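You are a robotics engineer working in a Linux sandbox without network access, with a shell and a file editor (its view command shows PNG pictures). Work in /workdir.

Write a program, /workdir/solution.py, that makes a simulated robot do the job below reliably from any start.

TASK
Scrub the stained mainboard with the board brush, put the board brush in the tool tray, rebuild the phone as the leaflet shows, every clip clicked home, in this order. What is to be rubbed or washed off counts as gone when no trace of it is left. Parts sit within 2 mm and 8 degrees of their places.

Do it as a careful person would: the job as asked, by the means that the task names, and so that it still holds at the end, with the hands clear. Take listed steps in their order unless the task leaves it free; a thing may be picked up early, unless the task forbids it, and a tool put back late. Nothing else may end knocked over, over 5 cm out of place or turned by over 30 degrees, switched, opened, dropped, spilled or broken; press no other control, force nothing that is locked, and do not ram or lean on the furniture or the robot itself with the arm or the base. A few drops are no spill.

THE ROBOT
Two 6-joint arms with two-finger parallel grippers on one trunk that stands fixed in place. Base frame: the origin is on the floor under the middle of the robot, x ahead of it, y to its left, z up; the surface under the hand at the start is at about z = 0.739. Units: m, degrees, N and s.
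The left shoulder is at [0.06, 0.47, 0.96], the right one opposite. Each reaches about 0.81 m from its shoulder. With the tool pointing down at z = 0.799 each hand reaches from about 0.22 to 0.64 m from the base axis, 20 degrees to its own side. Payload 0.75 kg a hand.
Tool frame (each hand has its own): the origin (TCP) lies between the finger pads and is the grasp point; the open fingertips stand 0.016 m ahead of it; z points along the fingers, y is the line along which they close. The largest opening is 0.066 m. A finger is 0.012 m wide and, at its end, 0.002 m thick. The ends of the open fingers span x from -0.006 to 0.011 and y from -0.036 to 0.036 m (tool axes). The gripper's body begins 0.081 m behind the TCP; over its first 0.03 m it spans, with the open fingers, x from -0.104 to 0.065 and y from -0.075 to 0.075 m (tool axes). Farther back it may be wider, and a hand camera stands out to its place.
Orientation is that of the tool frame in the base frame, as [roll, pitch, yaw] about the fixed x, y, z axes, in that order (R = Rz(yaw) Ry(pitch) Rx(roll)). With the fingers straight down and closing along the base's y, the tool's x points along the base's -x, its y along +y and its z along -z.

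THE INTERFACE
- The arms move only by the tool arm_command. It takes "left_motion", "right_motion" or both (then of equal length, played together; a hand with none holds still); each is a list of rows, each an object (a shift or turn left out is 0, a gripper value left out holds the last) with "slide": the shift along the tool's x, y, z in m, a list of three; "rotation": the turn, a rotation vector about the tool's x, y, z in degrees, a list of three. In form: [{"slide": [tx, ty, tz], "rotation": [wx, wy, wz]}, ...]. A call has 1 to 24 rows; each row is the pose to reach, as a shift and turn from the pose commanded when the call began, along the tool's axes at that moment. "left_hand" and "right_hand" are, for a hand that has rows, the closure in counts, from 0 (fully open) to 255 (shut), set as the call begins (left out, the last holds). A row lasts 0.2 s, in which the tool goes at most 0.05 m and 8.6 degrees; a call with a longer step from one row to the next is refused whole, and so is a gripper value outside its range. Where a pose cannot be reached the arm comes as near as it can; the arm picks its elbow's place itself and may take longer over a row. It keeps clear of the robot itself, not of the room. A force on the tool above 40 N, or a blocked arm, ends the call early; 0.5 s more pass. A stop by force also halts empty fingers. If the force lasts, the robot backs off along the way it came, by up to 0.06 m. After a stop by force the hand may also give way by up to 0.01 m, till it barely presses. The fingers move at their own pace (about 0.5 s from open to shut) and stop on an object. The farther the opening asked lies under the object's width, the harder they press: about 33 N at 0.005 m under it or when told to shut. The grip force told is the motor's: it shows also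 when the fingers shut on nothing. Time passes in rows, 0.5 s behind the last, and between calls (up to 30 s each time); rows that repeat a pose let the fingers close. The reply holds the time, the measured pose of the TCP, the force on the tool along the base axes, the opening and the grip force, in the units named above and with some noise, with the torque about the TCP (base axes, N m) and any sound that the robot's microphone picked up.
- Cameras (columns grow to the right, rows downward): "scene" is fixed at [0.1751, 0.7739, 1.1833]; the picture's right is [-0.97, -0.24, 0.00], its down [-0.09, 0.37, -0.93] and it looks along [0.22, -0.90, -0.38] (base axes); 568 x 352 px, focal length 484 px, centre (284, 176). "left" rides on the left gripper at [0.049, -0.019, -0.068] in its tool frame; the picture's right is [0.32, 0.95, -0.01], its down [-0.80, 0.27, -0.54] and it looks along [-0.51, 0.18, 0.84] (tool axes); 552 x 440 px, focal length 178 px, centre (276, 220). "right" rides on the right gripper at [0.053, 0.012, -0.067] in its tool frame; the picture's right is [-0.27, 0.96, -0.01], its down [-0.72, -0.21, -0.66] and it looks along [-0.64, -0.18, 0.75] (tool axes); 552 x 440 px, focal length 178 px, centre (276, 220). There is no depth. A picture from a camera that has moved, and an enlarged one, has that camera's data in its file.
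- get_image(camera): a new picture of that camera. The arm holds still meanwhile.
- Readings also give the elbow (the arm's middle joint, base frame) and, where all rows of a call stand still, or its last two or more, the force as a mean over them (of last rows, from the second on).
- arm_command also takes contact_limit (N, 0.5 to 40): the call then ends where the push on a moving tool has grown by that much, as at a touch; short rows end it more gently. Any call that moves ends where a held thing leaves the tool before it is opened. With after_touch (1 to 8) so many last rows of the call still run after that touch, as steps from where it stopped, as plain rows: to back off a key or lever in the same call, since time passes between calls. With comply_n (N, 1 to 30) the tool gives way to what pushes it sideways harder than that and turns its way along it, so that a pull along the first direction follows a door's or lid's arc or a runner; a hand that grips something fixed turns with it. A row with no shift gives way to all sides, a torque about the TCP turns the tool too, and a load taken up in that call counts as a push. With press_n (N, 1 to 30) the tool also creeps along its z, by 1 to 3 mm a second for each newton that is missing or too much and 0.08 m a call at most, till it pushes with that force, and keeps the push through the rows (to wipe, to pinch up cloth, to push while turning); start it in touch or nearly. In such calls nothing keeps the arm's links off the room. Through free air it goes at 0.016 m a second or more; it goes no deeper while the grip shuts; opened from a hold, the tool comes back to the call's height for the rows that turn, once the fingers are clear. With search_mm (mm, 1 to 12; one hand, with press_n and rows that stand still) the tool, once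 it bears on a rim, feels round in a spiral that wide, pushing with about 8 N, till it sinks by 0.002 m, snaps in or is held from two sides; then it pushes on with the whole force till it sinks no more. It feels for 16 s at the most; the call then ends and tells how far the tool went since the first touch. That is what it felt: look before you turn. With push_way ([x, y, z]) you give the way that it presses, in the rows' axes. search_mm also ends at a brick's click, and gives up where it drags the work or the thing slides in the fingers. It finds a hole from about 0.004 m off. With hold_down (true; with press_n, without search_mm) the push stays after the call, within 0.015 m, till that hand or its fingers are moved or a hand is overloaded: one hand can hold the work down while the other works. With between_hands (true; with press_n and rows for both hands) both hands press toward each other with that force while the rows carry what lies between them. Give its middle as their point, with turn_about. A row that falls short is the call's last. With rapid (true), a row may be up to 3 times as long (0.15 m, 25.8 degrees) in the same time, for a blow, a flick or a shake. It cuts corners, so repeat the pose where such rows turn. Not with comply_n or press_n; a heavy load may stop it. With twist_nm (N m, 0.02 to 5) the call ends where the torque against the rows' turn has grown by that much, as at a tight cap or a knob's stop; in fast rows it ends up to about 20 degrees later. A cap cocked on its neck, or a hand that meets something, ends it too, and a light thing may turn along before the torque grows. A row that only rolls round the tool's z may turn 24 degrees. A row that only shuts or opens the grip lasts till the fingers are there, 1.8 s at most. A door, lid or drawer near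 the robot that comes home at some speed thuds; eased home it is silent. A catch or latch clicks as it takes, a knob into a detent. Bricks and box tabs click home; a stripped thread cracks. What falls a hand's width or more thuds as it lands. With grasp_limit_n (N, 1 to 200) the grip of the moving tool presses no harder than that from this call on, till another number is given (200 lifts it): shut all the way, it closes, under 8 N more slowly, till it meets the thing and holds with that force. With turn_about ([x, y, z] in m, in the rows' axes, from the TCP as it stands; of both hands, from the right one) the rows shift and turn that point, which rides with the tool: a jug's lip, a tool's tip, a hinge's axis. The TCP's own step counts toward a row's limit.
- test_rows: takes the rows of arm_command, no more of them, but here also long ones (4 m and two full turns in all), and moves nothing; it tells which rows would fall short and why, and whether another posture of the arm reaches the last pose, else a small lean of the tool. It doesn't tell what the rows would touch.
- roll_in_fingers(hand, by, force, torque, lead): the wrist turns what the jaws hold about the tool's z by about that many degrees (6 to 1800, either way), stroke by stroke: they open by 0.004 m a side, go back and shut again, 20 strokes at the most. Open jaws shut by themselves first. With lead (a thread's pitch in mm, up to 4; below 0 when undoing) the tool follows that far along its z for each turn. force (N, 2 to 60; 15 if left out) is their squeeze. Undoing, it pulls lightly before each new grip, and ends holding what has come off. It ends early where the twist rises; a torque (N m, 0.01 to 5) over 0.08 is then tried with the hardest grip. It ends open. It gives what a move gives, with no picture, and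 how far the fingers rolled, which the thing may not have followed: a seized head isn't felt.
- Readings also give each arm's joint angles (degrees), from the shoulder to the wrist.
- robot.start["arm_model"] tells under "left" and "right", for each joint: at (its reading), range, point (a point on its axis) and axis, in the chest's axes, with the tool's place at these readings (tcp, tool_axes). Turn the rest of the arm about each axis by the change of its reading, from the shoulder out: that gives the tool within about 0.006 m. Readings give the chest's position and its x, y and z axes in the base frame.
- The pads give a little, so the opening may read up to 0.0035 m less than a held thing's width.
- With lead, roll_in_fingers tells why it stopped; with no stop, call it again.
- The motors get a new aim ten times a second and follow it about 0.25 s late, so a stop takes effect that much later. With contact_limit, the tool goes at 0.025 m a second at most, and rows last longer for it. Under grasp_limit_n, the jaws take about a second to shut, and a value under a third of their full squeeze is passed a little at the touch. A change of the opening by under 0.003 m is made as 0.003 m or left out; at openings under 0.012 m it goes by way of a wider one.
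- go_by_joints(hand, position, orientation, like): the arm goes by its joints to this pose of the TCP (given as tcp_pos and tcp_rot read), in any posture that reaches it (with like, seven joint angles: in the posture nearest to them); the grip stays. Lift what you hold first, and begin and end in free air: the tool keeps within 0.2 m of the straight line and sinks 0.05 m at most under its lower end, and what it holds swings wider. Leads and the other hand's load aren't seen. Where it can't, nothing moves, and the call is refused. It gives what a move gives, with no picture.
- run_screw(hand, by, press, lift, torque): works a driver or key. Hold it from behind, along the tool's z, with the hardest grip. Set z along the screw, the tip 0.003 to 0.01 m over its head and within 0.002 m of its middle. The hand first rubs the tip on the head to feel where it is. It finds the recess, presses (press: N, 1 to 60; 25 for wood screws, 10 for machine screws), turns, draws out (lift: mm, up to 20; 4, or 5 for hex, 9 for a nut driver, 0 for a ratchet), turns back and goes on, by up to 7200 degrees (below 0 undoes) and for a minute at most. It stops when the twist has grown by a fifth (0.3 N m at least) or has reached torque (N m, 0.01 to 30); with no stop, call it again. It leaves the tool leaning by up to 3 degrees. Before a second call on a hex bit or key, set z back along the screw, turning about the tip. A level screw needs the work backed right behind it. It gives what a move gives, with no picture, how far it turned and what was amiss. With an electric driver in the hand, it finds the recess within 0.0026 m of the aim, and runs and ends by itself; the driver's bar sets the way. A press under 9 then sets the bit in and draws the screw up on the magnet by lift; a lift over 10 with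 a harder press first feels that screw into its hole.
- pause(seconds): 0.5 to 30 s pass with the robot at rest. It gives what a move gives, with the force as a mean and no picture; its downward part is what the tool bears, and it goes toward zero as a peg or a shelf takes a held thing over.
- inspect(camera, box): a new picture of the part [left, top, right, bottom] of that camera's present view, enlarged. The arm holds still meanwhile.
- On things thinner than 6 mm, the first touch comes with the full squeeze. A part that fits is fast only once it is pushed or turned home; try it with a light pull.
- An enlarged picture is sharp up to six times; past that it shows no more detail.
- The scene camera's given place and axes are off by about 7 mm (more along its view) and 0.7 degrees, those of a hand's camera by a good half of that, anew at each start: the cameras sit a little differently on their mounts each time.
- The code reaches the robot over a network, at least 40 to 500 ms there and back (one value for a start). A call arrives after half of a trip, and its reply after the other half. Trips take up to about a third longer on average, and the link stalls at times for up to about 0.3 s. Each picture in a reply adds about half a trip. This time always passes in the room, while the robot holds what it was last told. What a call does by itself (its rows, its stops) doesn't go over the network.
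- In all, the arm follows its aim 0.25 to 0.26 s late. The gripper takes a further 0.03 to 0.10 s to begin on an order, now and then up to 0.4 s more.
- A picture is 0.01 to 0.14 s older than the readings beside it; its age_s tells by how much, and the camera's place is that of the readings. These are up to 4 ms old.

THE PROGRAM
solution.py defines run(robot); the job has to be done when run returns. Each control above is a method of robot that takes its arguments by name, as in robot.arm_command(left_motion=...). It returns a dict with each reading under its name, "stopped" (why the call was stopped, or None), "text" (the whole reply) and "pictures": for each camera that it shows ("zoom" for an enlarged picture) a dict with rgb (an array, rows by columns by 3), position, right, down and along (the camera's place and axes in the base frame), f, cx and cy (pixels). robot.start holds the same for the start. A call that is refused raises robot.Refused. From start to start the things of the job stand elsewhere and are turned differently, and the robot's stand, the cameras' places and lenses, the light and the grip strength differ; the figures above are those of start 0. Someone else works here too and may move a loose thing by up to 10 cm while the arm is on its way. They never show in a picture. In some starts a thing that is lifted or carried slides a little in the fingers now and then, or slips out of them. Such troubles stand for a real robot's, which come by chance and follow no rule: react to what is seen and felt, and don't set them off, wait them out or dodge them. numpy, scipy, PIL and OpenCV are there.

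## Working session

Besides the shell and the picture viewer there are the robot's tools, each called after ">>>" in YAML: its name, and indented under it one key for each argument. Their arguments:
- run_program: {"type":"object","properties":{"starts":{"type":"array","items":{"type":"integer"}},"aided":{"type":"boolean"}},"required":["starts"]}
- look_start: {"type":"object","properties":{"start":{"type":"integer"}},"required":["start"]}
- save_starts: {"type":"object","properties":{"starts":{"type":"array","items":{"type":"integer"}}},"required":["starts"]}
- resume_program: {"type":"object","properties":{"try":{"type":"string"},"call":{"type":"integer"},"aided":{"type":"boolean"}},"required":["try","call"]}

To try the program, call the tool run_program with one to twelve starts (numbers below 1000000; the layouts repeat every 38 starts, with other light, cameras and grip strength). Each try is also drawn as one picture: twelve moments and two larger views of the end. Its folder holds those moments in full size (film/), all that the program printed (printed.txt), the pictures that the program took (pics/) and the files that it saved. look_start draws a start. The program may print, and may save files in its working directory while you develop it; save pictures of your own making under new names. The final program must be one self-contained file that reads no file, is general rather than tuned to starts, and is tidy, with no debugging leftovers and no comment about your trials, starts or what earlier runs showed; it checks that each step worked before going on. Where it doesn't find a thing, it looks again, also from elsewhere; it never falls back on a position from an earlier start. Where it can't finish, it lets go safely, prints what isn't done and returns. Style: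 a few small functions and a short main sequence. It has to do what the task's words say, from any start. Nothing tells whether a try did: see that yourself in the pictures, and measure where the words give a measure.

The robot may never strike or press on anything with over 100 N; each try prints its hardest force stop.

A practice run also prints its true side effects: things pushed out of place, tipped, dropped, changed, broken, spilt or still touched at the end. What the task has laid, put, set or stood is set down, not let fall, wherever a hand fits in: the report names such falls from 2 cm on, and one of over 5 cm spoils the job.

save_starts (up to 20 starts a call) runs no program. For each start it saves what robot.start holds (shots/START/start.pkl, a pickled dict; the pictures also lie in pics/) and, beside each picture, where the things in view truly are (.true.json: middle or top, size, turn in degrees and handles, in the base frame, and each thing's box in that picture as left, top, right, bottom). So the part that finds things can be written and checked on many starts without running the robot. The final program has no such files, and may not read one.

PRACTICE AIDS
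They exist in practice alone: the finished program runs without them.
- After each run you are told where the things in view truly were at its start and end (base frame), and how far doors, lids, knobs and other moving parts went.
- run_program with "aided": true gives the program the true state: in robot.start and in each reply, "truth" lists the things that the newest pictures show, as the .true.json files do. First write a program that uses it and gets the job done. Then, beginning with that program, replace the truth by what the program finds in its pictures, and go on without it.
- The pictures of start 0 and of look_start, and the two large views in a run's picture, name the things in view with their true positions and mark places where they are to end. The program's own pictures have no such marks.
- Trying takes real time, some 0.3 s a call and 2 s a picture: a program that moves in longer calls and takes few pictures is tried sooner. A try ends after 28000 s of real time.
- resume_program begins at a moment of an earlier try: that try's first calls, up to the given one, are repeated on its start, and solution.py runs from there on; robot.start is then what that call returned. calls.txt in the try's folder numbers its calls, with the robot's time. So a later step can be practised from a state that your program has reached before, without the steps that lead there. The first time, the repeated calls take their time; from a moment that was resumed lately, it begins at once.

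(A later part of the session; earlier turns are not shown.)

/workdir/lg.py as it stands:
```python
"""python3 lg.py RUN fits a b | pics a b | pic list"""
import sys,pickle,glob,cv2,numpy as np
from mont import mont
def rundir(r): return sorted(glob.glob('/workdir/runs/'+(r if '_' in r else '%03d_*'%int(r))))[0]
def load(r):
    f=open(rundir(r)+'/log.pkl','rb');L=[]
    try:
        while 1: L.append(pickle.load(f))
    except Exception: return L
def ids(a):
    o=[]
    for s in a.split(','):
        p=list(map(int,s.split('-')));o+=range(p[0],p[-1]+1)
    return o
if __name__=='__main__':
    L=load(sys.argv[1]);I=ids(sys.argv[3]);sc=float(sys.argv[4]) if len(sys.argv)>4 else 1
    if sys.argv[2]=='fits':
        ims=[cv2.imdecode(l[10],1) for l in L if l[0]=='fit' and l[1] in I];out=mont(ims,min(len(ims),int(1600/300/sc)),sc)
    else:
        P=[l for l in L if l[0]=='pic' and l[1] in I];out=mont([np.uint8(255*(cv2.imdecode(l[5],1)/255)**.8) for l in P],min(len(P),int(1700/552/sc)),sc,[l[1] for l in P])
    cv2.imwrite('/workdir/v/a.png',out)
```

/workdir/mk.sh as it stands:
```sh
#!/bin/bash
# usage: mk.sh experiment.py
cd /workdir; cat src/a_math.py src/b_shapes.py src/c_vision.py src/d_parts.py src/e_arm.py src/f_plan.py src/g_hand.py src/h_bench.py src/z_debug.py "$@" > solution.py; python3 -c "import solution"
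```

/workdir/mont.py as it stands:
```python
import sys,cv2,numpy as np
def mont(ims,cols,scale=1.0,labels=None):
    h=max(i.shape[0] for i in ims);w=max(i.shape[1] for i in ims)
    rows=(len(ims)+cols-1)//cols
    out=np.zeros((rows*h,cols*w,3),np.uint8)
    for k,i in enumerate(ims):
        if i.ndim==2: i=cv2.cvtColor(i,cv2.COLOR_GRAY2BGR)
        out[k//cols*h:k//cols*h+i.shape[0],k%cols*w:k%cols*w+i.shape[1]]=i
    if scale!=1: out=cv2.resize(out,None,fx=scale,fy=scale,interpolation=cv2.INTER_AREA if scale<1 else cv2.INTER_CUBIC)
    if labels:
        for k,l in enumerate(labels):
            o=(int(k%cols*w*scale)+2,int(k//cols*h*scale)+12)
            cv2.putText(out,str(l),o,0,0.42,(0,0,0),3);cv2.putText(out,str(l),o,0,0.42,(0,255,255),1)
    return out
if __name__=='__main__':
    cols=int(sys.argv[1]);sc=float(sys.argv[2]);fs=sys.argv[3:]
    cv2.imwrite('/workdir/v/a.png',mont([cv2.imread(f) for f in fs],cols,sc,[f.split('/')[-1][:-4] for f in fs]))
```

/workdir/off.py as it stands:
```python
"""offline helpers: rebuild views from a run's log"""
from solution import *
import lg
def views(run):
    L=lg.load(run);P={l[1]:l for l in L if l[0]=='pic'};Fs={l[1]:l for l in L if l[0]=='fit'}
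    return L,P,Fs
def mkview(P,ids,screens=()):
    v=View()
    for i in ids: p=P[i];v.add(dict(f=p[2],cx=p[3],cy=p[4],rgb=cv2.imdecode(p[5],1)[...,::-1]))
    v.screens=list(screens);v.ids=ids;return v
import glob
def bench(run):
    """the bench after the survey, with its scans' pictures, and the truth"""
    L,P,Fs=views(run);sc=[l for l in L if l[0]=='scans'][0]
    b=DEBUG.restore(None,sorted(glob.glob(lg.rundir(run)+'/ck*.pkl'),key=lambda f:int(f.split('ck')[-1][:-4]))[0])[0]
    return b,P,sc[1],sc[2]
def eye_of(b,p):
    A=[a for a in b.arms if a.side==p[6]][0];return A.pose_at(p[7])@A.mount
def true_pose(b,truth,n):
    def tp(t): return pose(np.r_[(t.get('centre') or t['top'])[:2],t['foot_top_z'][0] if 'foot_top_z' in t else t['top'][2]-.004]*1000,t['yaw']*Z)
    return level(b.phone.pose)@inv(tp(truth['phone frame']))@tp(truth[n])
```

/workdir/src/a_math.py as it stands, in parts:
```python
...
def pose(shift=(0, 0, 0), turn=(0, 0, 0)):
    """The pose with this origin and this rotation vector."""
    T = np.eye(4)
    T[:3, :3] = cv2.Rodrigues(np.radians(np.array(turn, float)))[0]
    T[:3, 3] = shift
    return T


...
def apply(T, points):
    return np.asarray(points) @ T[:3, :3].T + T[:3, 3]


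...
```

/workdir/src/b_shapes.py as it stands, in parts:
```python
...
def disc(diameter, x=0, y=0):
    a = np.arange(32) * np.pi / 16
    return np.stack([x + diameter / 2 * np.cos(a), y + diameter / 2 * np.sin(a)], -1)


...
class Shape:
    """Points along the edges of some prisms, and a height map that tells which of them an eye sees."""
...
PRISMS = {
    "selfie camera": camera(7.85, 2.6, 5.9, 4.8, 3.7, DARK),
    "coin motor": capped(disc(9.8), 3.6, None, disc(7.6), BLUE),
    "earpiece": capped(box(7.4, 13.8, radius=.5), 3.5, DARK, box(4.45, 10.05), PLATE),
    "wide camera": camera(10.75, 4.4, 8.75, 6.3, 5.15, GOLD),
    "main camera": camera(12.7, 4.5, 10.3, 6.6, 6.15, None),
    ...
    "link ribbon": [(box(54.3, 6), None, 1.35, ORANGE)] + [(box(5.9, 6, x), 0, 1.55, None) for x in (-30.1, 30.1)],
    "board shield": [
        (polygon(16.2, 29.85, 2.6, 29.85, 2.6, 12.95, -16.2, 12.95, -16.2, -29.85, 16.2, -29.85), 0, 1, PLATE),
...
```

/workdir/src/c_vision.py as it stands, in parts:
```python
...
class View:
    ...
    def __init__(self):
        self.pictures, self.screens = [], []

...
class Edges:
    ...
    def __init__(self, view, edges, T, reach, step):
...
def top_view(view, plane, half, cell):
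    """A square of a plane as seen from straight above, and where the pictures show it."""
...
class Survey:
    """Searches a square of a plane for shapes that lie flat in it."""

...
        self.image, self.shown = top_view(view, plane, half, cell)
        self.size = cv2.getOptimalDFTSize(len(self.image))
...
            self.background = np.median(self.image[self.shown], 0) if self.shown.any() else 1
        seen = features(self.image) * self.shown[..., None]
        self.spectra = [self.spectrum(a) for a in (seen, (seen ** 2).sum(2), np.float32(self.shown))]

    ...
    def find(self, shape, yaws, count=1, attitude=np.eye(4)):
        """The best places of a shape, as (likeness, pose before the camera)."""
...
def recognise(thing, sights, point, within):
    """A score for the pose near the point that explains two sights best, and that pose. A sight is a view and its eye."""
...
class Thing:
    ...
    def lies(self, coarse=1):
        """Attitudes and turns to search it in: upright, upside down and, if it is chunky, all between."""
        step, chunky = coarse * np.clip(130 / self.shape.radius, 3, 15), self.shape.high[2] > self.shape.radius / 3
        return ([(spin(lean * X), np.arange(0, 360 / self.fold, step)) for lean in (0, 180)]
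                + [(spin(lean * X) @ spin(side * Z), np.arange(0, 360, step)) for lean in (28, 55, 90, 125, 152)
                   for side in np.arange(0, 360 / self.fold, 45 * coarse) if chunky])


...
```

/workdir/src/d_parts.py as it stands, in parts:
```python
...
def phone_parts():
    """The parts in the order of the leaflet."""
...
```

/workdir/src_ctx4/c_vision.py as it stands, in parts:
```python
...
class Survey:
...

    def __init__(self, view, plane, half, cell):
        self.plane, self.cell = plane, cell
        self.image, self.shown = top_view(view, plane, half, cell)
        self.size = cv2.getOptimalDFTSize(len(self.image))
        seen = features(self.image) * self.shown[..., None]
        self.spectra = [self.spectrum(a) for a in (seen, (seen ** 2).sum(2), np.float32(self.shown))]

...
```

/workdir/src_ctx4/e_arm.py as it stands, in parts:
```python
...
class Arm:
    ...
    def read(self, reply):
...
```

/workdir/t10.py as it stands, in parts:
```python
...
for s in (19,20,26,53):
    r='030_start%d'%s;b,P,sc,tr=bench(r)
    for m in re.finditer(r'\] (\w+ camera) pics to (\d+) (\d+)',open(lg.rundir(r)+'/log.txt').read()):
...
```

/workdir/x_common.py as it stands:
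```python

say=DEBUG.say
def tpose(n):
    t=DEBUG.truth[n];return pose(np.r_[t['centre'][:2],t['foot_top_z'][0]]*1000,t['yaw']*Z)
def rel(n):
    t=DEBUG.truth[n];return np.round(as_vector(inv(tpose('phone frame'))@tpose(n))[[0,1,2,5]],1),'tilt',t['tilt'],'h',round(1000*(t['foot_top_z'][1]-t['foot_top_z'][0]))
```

View /workdir/v/a.png

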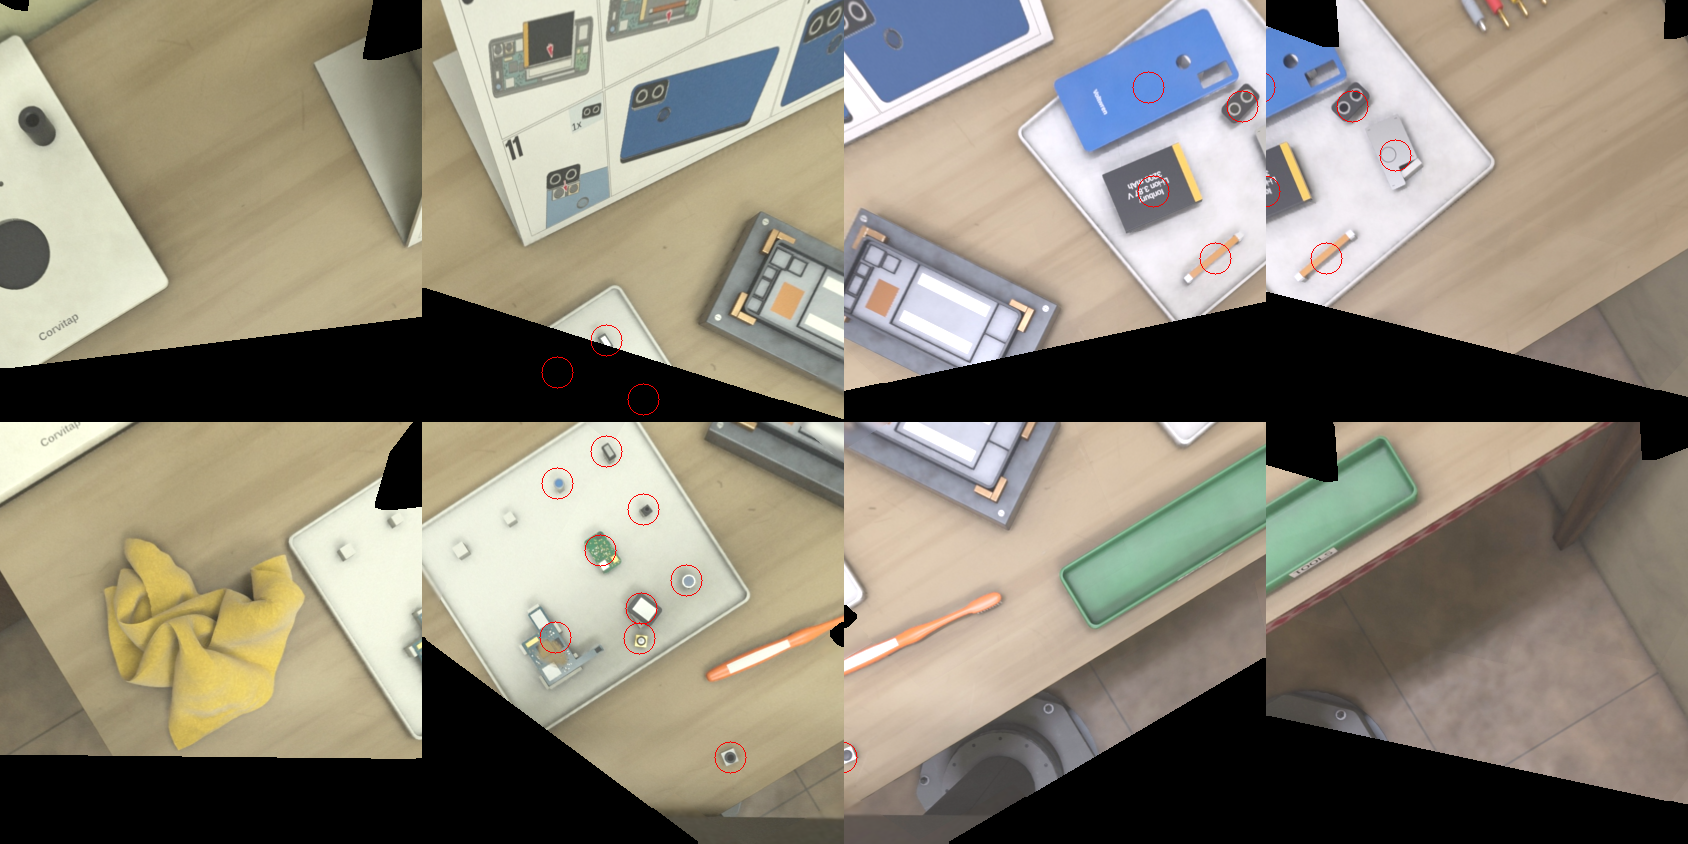

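```bash
cd /workdir
python3 - <<'E'
s=open('src/c_vision.py').read()
s=s.replace('''    def __init__(self, view, plane, half, cell):
        self.plane, self.cell = plane, cell
        self.image, self.shown = top_view(view, plane, half, cell)
''','''    def __init__(self, view, plane, half, cell, background=None):
        self.plane, self.cell, self.background = plane, cell, background
        self.image, self.shown = top_view(view, plane, half, cell)
''').replace('''        self.background = np.median(self.image[self.shown], 0) if self.shown.any() else 1
''','''        if background is None:
            self.background = np.median(self.image[self.shown], 0) if self.shown.any() else 1
''')
open('src/c_vision.py','w').write(s)
E
./mk.sh x_common.py x7.py; cat > t11.py <<'E'
from off import *
import sys
parts=phone_parts()
def spots(image,shown,cell,count):
    tone=np.log(cv2.GaussianBlur(image,(0,0),.7))
    def around(a,ring): return np.array([np.roll(a,np.round(s/cell).astype(int),(0,1)) for s in ring])
    ring=around(tone,disc(24)[::2]);ground=np.median(ring,0)
    rough=np.sort(norm(ring-ground,axis=3),0)[:12].mean(0)
    inner=norm(around(tone,np.r_[disc(3)[2::8],disc(7)[::4]])-ground,axis=3).clip(0,.6).mean(0)
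    off=norm(ring-ground,axis=3).clip(0,.6);line=np.minimum(off[:8],off[8:]).max(0)
    m=np.float32((inner-2*rough-.5*line)*around(shown,disc(20)[::4]).all(0))
    r,c=np.nonzero((m==cv2.dilate(m,np.ones((9,9))))&(m>.1));k=np.argsort(-m[r,c])[:count]
    return [(m[r[i],c[i]],(np.array([c[i],r[i],0])+[.5-len(m)/2,.5-len(m)/2,0])*cell) for i in k]
for s in map(int,sys.argv[1:]):
    b,P,sc,tr=bench('030_start%d'%s);C={p.name:[] for p in parts};t0=time.time();cover=[];ns=[];sp=[]
    for ids,screens,eye,centre,half in sc:
        v=mkview(P,ids,screens);eye=eye_of(b,P[ids[-1]]);pl=pose([*centre[:2],b.belief.table+13])
        S=Survey(v,inv(eye)@pl,half+50,1.6,215);B=spots(S.image,S.shown,1.6,14);ns.append(len(B));sp+=[(m,apply(pl,x)) for m,x in B]
        near=[Survey(v,inv(eye)@pl@pose(x),16,.6,215) for m,x in B];cover.append((pl,S.shown))
        for p in parts:
            at,yaws=p.lies(1.7)[0]
            f=[n.find(p.shape,yaws)[0] for n in near] if p.shape.radius<12 else S.find(p.shape,yaws,3)
            C[p.name].append([(l,(eye@T)[:3,3]) for l,T in f])
    def shows(c,x):
        i=((x-c[0][:3,3])[:2]/1.6+len(c[1])/2).astype(int);return i.min()>10 and i.max()<len(c[1])-10 and c[1][i[1],i[0]]
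    o=[]
    for p in parts:
        x0=true_pose(b,tr,p.name)[:3,3];R=[]
        for l,x in sum(C[p.name],[]):
            votes=[max([.15]+[k for k,y in f if norm(x-y)<12]) for f,c in zip(C[p.name],cover) if shows(c,x)]
            if abs(apply(inv(b.phone.pose),x)[:2]/[97,55]).max()>1: R.append(((l+np.mean(votes or [0]))/2,x))
        R.sort(key=lambda r:-r[0]);U=[]
        for r in R:
            if all(norm(r[1]-u[1])>12 for u in U): U.append(r)
        k=[i for i,u in enumerate(U) if norm((u[1]-x0)[:2])<14]
        oth=[true_pose(b,tr,q.name)[:3,3] for q in parts if q is not p]
        o.append('%2d#%d/%d '%(U[k[0]][0]*100,k[0],sum(min(norm((u[1]-y)[:2]) for y in oth)>20 for u in U[:k[0]])) if k else '  --   ')
    print('%2d'%s,*o,'%.0fs'%(time.time()-t0),sum(ns),[int(100*max([0]+[m for m,x in sp if norm((x-true_pose(b,tr,p.name)[:3,3])[:2])<12])) for p in parts if p.shape.radius<12])
E
(python3 t11.py 4 9 12 18 19 20 > /tmp/a.txt & python3 t11.py 21 26 28 29 53 71 > /tmp/b.txt; wait); echo "   selfie  coin    earp    wide    main    board   speak   charg   batt    ribbon  shield  finger  cover   bezel"; cat /tmp/a.txt /tmp/b.txt
```

```text
   selfie  coin    earp    wide    main    board   speak   charg   batt    ribbon  shield  finger  cover   bezel
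 4 78#0/0  71#1/0  63#0/0  43#3/0  67#1/0  65#0/0  77#0/0  56#0/0  66#0/0  78#0/0    --    86#0/0  57#0/0  81#0/0  19s 102 [56, 49, 55, 38, 52, 56]
 9 76#0/0  85#0/0  30#24/17  59#1/0  76#0/0  55#0/0  84#0/0  77#0/0  38#4/4  74#0/0    --    69#0/0  52#0/0  79#0/0  19s 93 [57, 54, 50, 37, 52, 52]
12 72#0/0  86#0/0  56#0/0  40#4/0  64#1/0  60#0/0  77#0/0  78#0/0  60#0/0  75#0/0    --    78#0/0  41#2/2  74#0/0  19s 109 [58, 47, 56, 49, 50, 54]
18 69#0/0  83#0/0  60#0/0    --    50#4/2  46#0/0  75#0/0  72#0/0  54#0/0  71#0/0    --      --    46#0/0  74#0/0  20s 98 [54, 53, 51, 0, 44, 0]
19 72#0/0  83#0/0  79#0/0  34#6/2  63#1/0  59#0/0  80#0/0  77#0/0  71#0/0  76#0/0    --    81#0/0  61#0/0  82#0/0  19s 103 [56, 56, 52, 46, 50, 53]
20 69#1/0  78#0/0  78#0/0  52#1/0  82#0/0  36#2/2  78#0/0  74#0/0  56#0/0  76#0/0    --    58#1/0  54#0/0  66#0/0  20s 102 [55, 52, 55, 35, 53, 48]
21 86#0/0  63#2/0  76#0/0  29#10/6  71#0/0  61#0/0  81#0/0  80#0/0  57#0/0  77#0/0    --    77#0/0  38#3/3  78#0/0  20s 103 [56, 38, 44, 42, 41, 55]
26 80#0/0  77#0/0  62#0/0  52#2/0  73#0/0  60#0/0  81#0/0  76#0/0  59#0/0  74#0/0    --    53#1/0  43#1/1  81#0/0  19s 97 [55, 47, 55, 44, 50, 43]
28 74#0/0  63#1/0  59#1/1  31#9/5  69#1/0  59#0/0  70#0/0  70#0/0  51#0/0  77#0/0    --    84#0/0  54#0/0  76#0/0  19s 110 [56, 47, 47, 33, 31, 57]
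29 73#1/0  86#0/0  66#0/0  49#4/0  85#0/0  26#16/15  77#0/0  76#0/0  67#0/0  83#0/0    --    77#0/0  50#0/0  78#0/0  19s 97 [54, 53, 56, 56, 55, 53]
53 59#2/1  78#0/0  77#0/0  57#1/0  81#0/0  58#0/0  83#0/0  73#0/0  71#0/0  62#8/8    --    68#0/0  52#0/0  71#0/0  19s 106 [57, 53, 53, 34, 58, 51]
71 76#0/0  74#0/0  77#0/0  61#0/0  50#3/0  49#0/0  78#0/0  66#0/0  62#0/0  52#9/9    --    86#0/0  53#0/0  72#1/1  21s 112 [54, 51, 53, 49, 32, 55]
```

```bash
cd /workdir && cat > t13.py <<'E'
from off import *
import sys,solution
from mont import mont
def feat(th,w):
    def features(image):
        mix = np.float32([[.58, 1.4, -.8], [.58, 0, 1.6], [.58, -1.4, -.8]])
        tone = np.log(cv2.GaussianBlur(image, (0, 0), 0.6)) @ mix
        gx, gy = cv2.Sobel(tone, -1, 1, 0) / 4, cv2.Sobel(tone, -1, 0, 1) / 4
        scale = 1 / np.sqrt((gx ** 2 + gy ** 2).sum(2, keepdims=True) + th ** 2)
        gx, gy = gx * scale, gy * scale
        return np.dstack([(gx ** 2 - gy ** 2).sum(2), 2 * (gx * gy).sum(2), w*gx, w*gy])
    return features
pr=PRISMS['board shield'];ims=[]
for s in (4,9,12,18,19,20,21,26,28,29,53,71):
    b,P,sc,tr=bench('030_start%d'%s);x0=true_pose(b,tr,'board shield')[:3,3]
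    ids,screens,eye,centre,half=min(sc,key=lambda c:norm(c[3]+[30,0,0]-x0));v=mkview(P,ids,screens);eye=eye_of(b,P[ids[-1]]);pl=pose([*centre[:2],b.belief.table+14]);o=[]
    ims.append(np.uint8((top_view(v,inv(eye)@pose(x0),50,.5)[0]-12).clip(0,255))[...,::-1].copy())
    for th,w,col,cell in ((.3,1,150,1.6),(.15,1,150,1.6),(.15,.5,150,1.6),(.15,.5,150,1),(.1,.7,170,1),(.3,1,150,1)):
        solution.features=feat(th,w);sh=Shape([pr[0][:3]+(col,)]+pr[1:])
        f=[(l,(eye@T)[:3,3]) for l,T in Survey(v,inv(eye)@pl,half+40,cell,215).find(sh,range(0,360,6),4)]
        o.append('%2d/%2d'%(100*max([0]+[l for l,x in f if norm(x-x0)<12]),100*max([0]+[l for l,x in f if norm(x-x0)>30])))
    print(s,*o)
cv2.imwrite('v/a.png',mont(ims,6,1))
E
python3 t13.py
```

```text
4  0/47  0/44  0/47  0/42  0/36  0/42
9  0/40  0/35  0/35  0/38  0/35  0/34
12  0/41  0/36 42/35 47/37 33/30  0/35
18  0/53  0/46  0/47 41/44 38/38  0/45
19  0/46  0/41 39/39 45/36 31/35  0/39
20  0/50  0/44  0/41 42/39 40/34  0/43
21  0/41  0/35 42/34 49/34 34/31  0/35
26  0/43  0/41  0/40 43/35 31/32  0/37
28  0/53  0/50 40/51 50/46 45/40  0/47
29  0/41  0/39 38/37 43/35 31/32  0/36
53  0/40  0/34 37/35 43/36 31/29  0/35
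71  0/48  0/46  0/45 44/41  0/38  0/40
```

View /workdir/v/a.png

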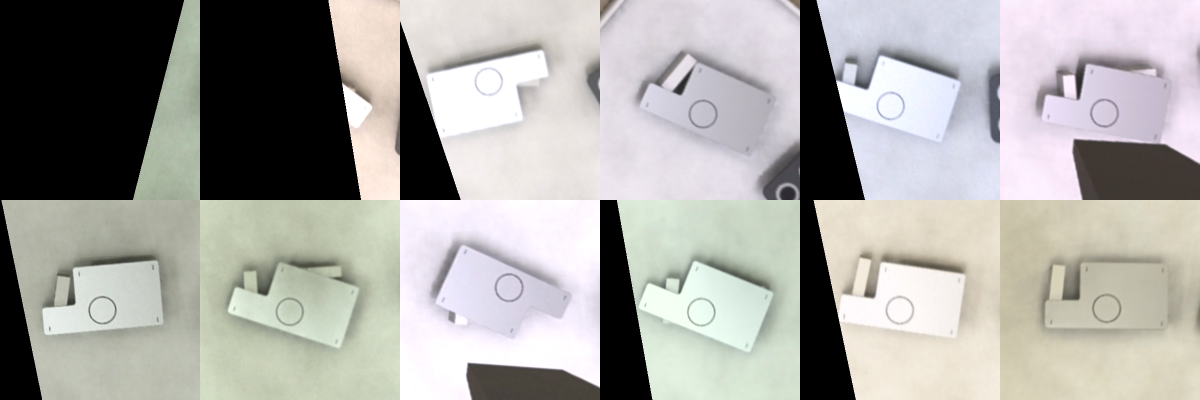

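```bash
cd /workdir && sed -i 's/for th,w,col,cell in .*/for th,w,col,cell in ((.3,1,265,1.6),(.3,1,265,1.2),(.2,1,250,1.6),(.2,1,250,1.2),(.2,.7,250,1.2),(.3,1,250,.9)):/; s/c\[3\]+\[30,0,0\]/c[3]+[50,0,0]/' t13.py && python3 t13.py
```

```text
4  0/43  0/41  0/42  0/41  0/39  0/34
9  0/43  0/40  0/39  0/37  0/36  0/36
12  0/43  0/42  0/40  0/39  0/39  0/37
18  0/42 42/39  0/39 43/37 45/36 49/34
19 66/38 64/37 66/36 65/34 63/34 68/32
20 44/40 46/38 46/37 47/36 48/35 55/33
21 68/41 67/38 67/37 67/35 66/35 69/35
26 61/40 59/37 57/38 56/35 57/35 67/31
28  0/42 42/42  0/39 42/40 46/40 50/38
29 66/39 65/39 64/38 64/37 64/36 64/37
53  0/45  0/44  0/40  0/42  0/40  0/37
71 55/43 62/40 55/42 63/40 63/39 72/35
```

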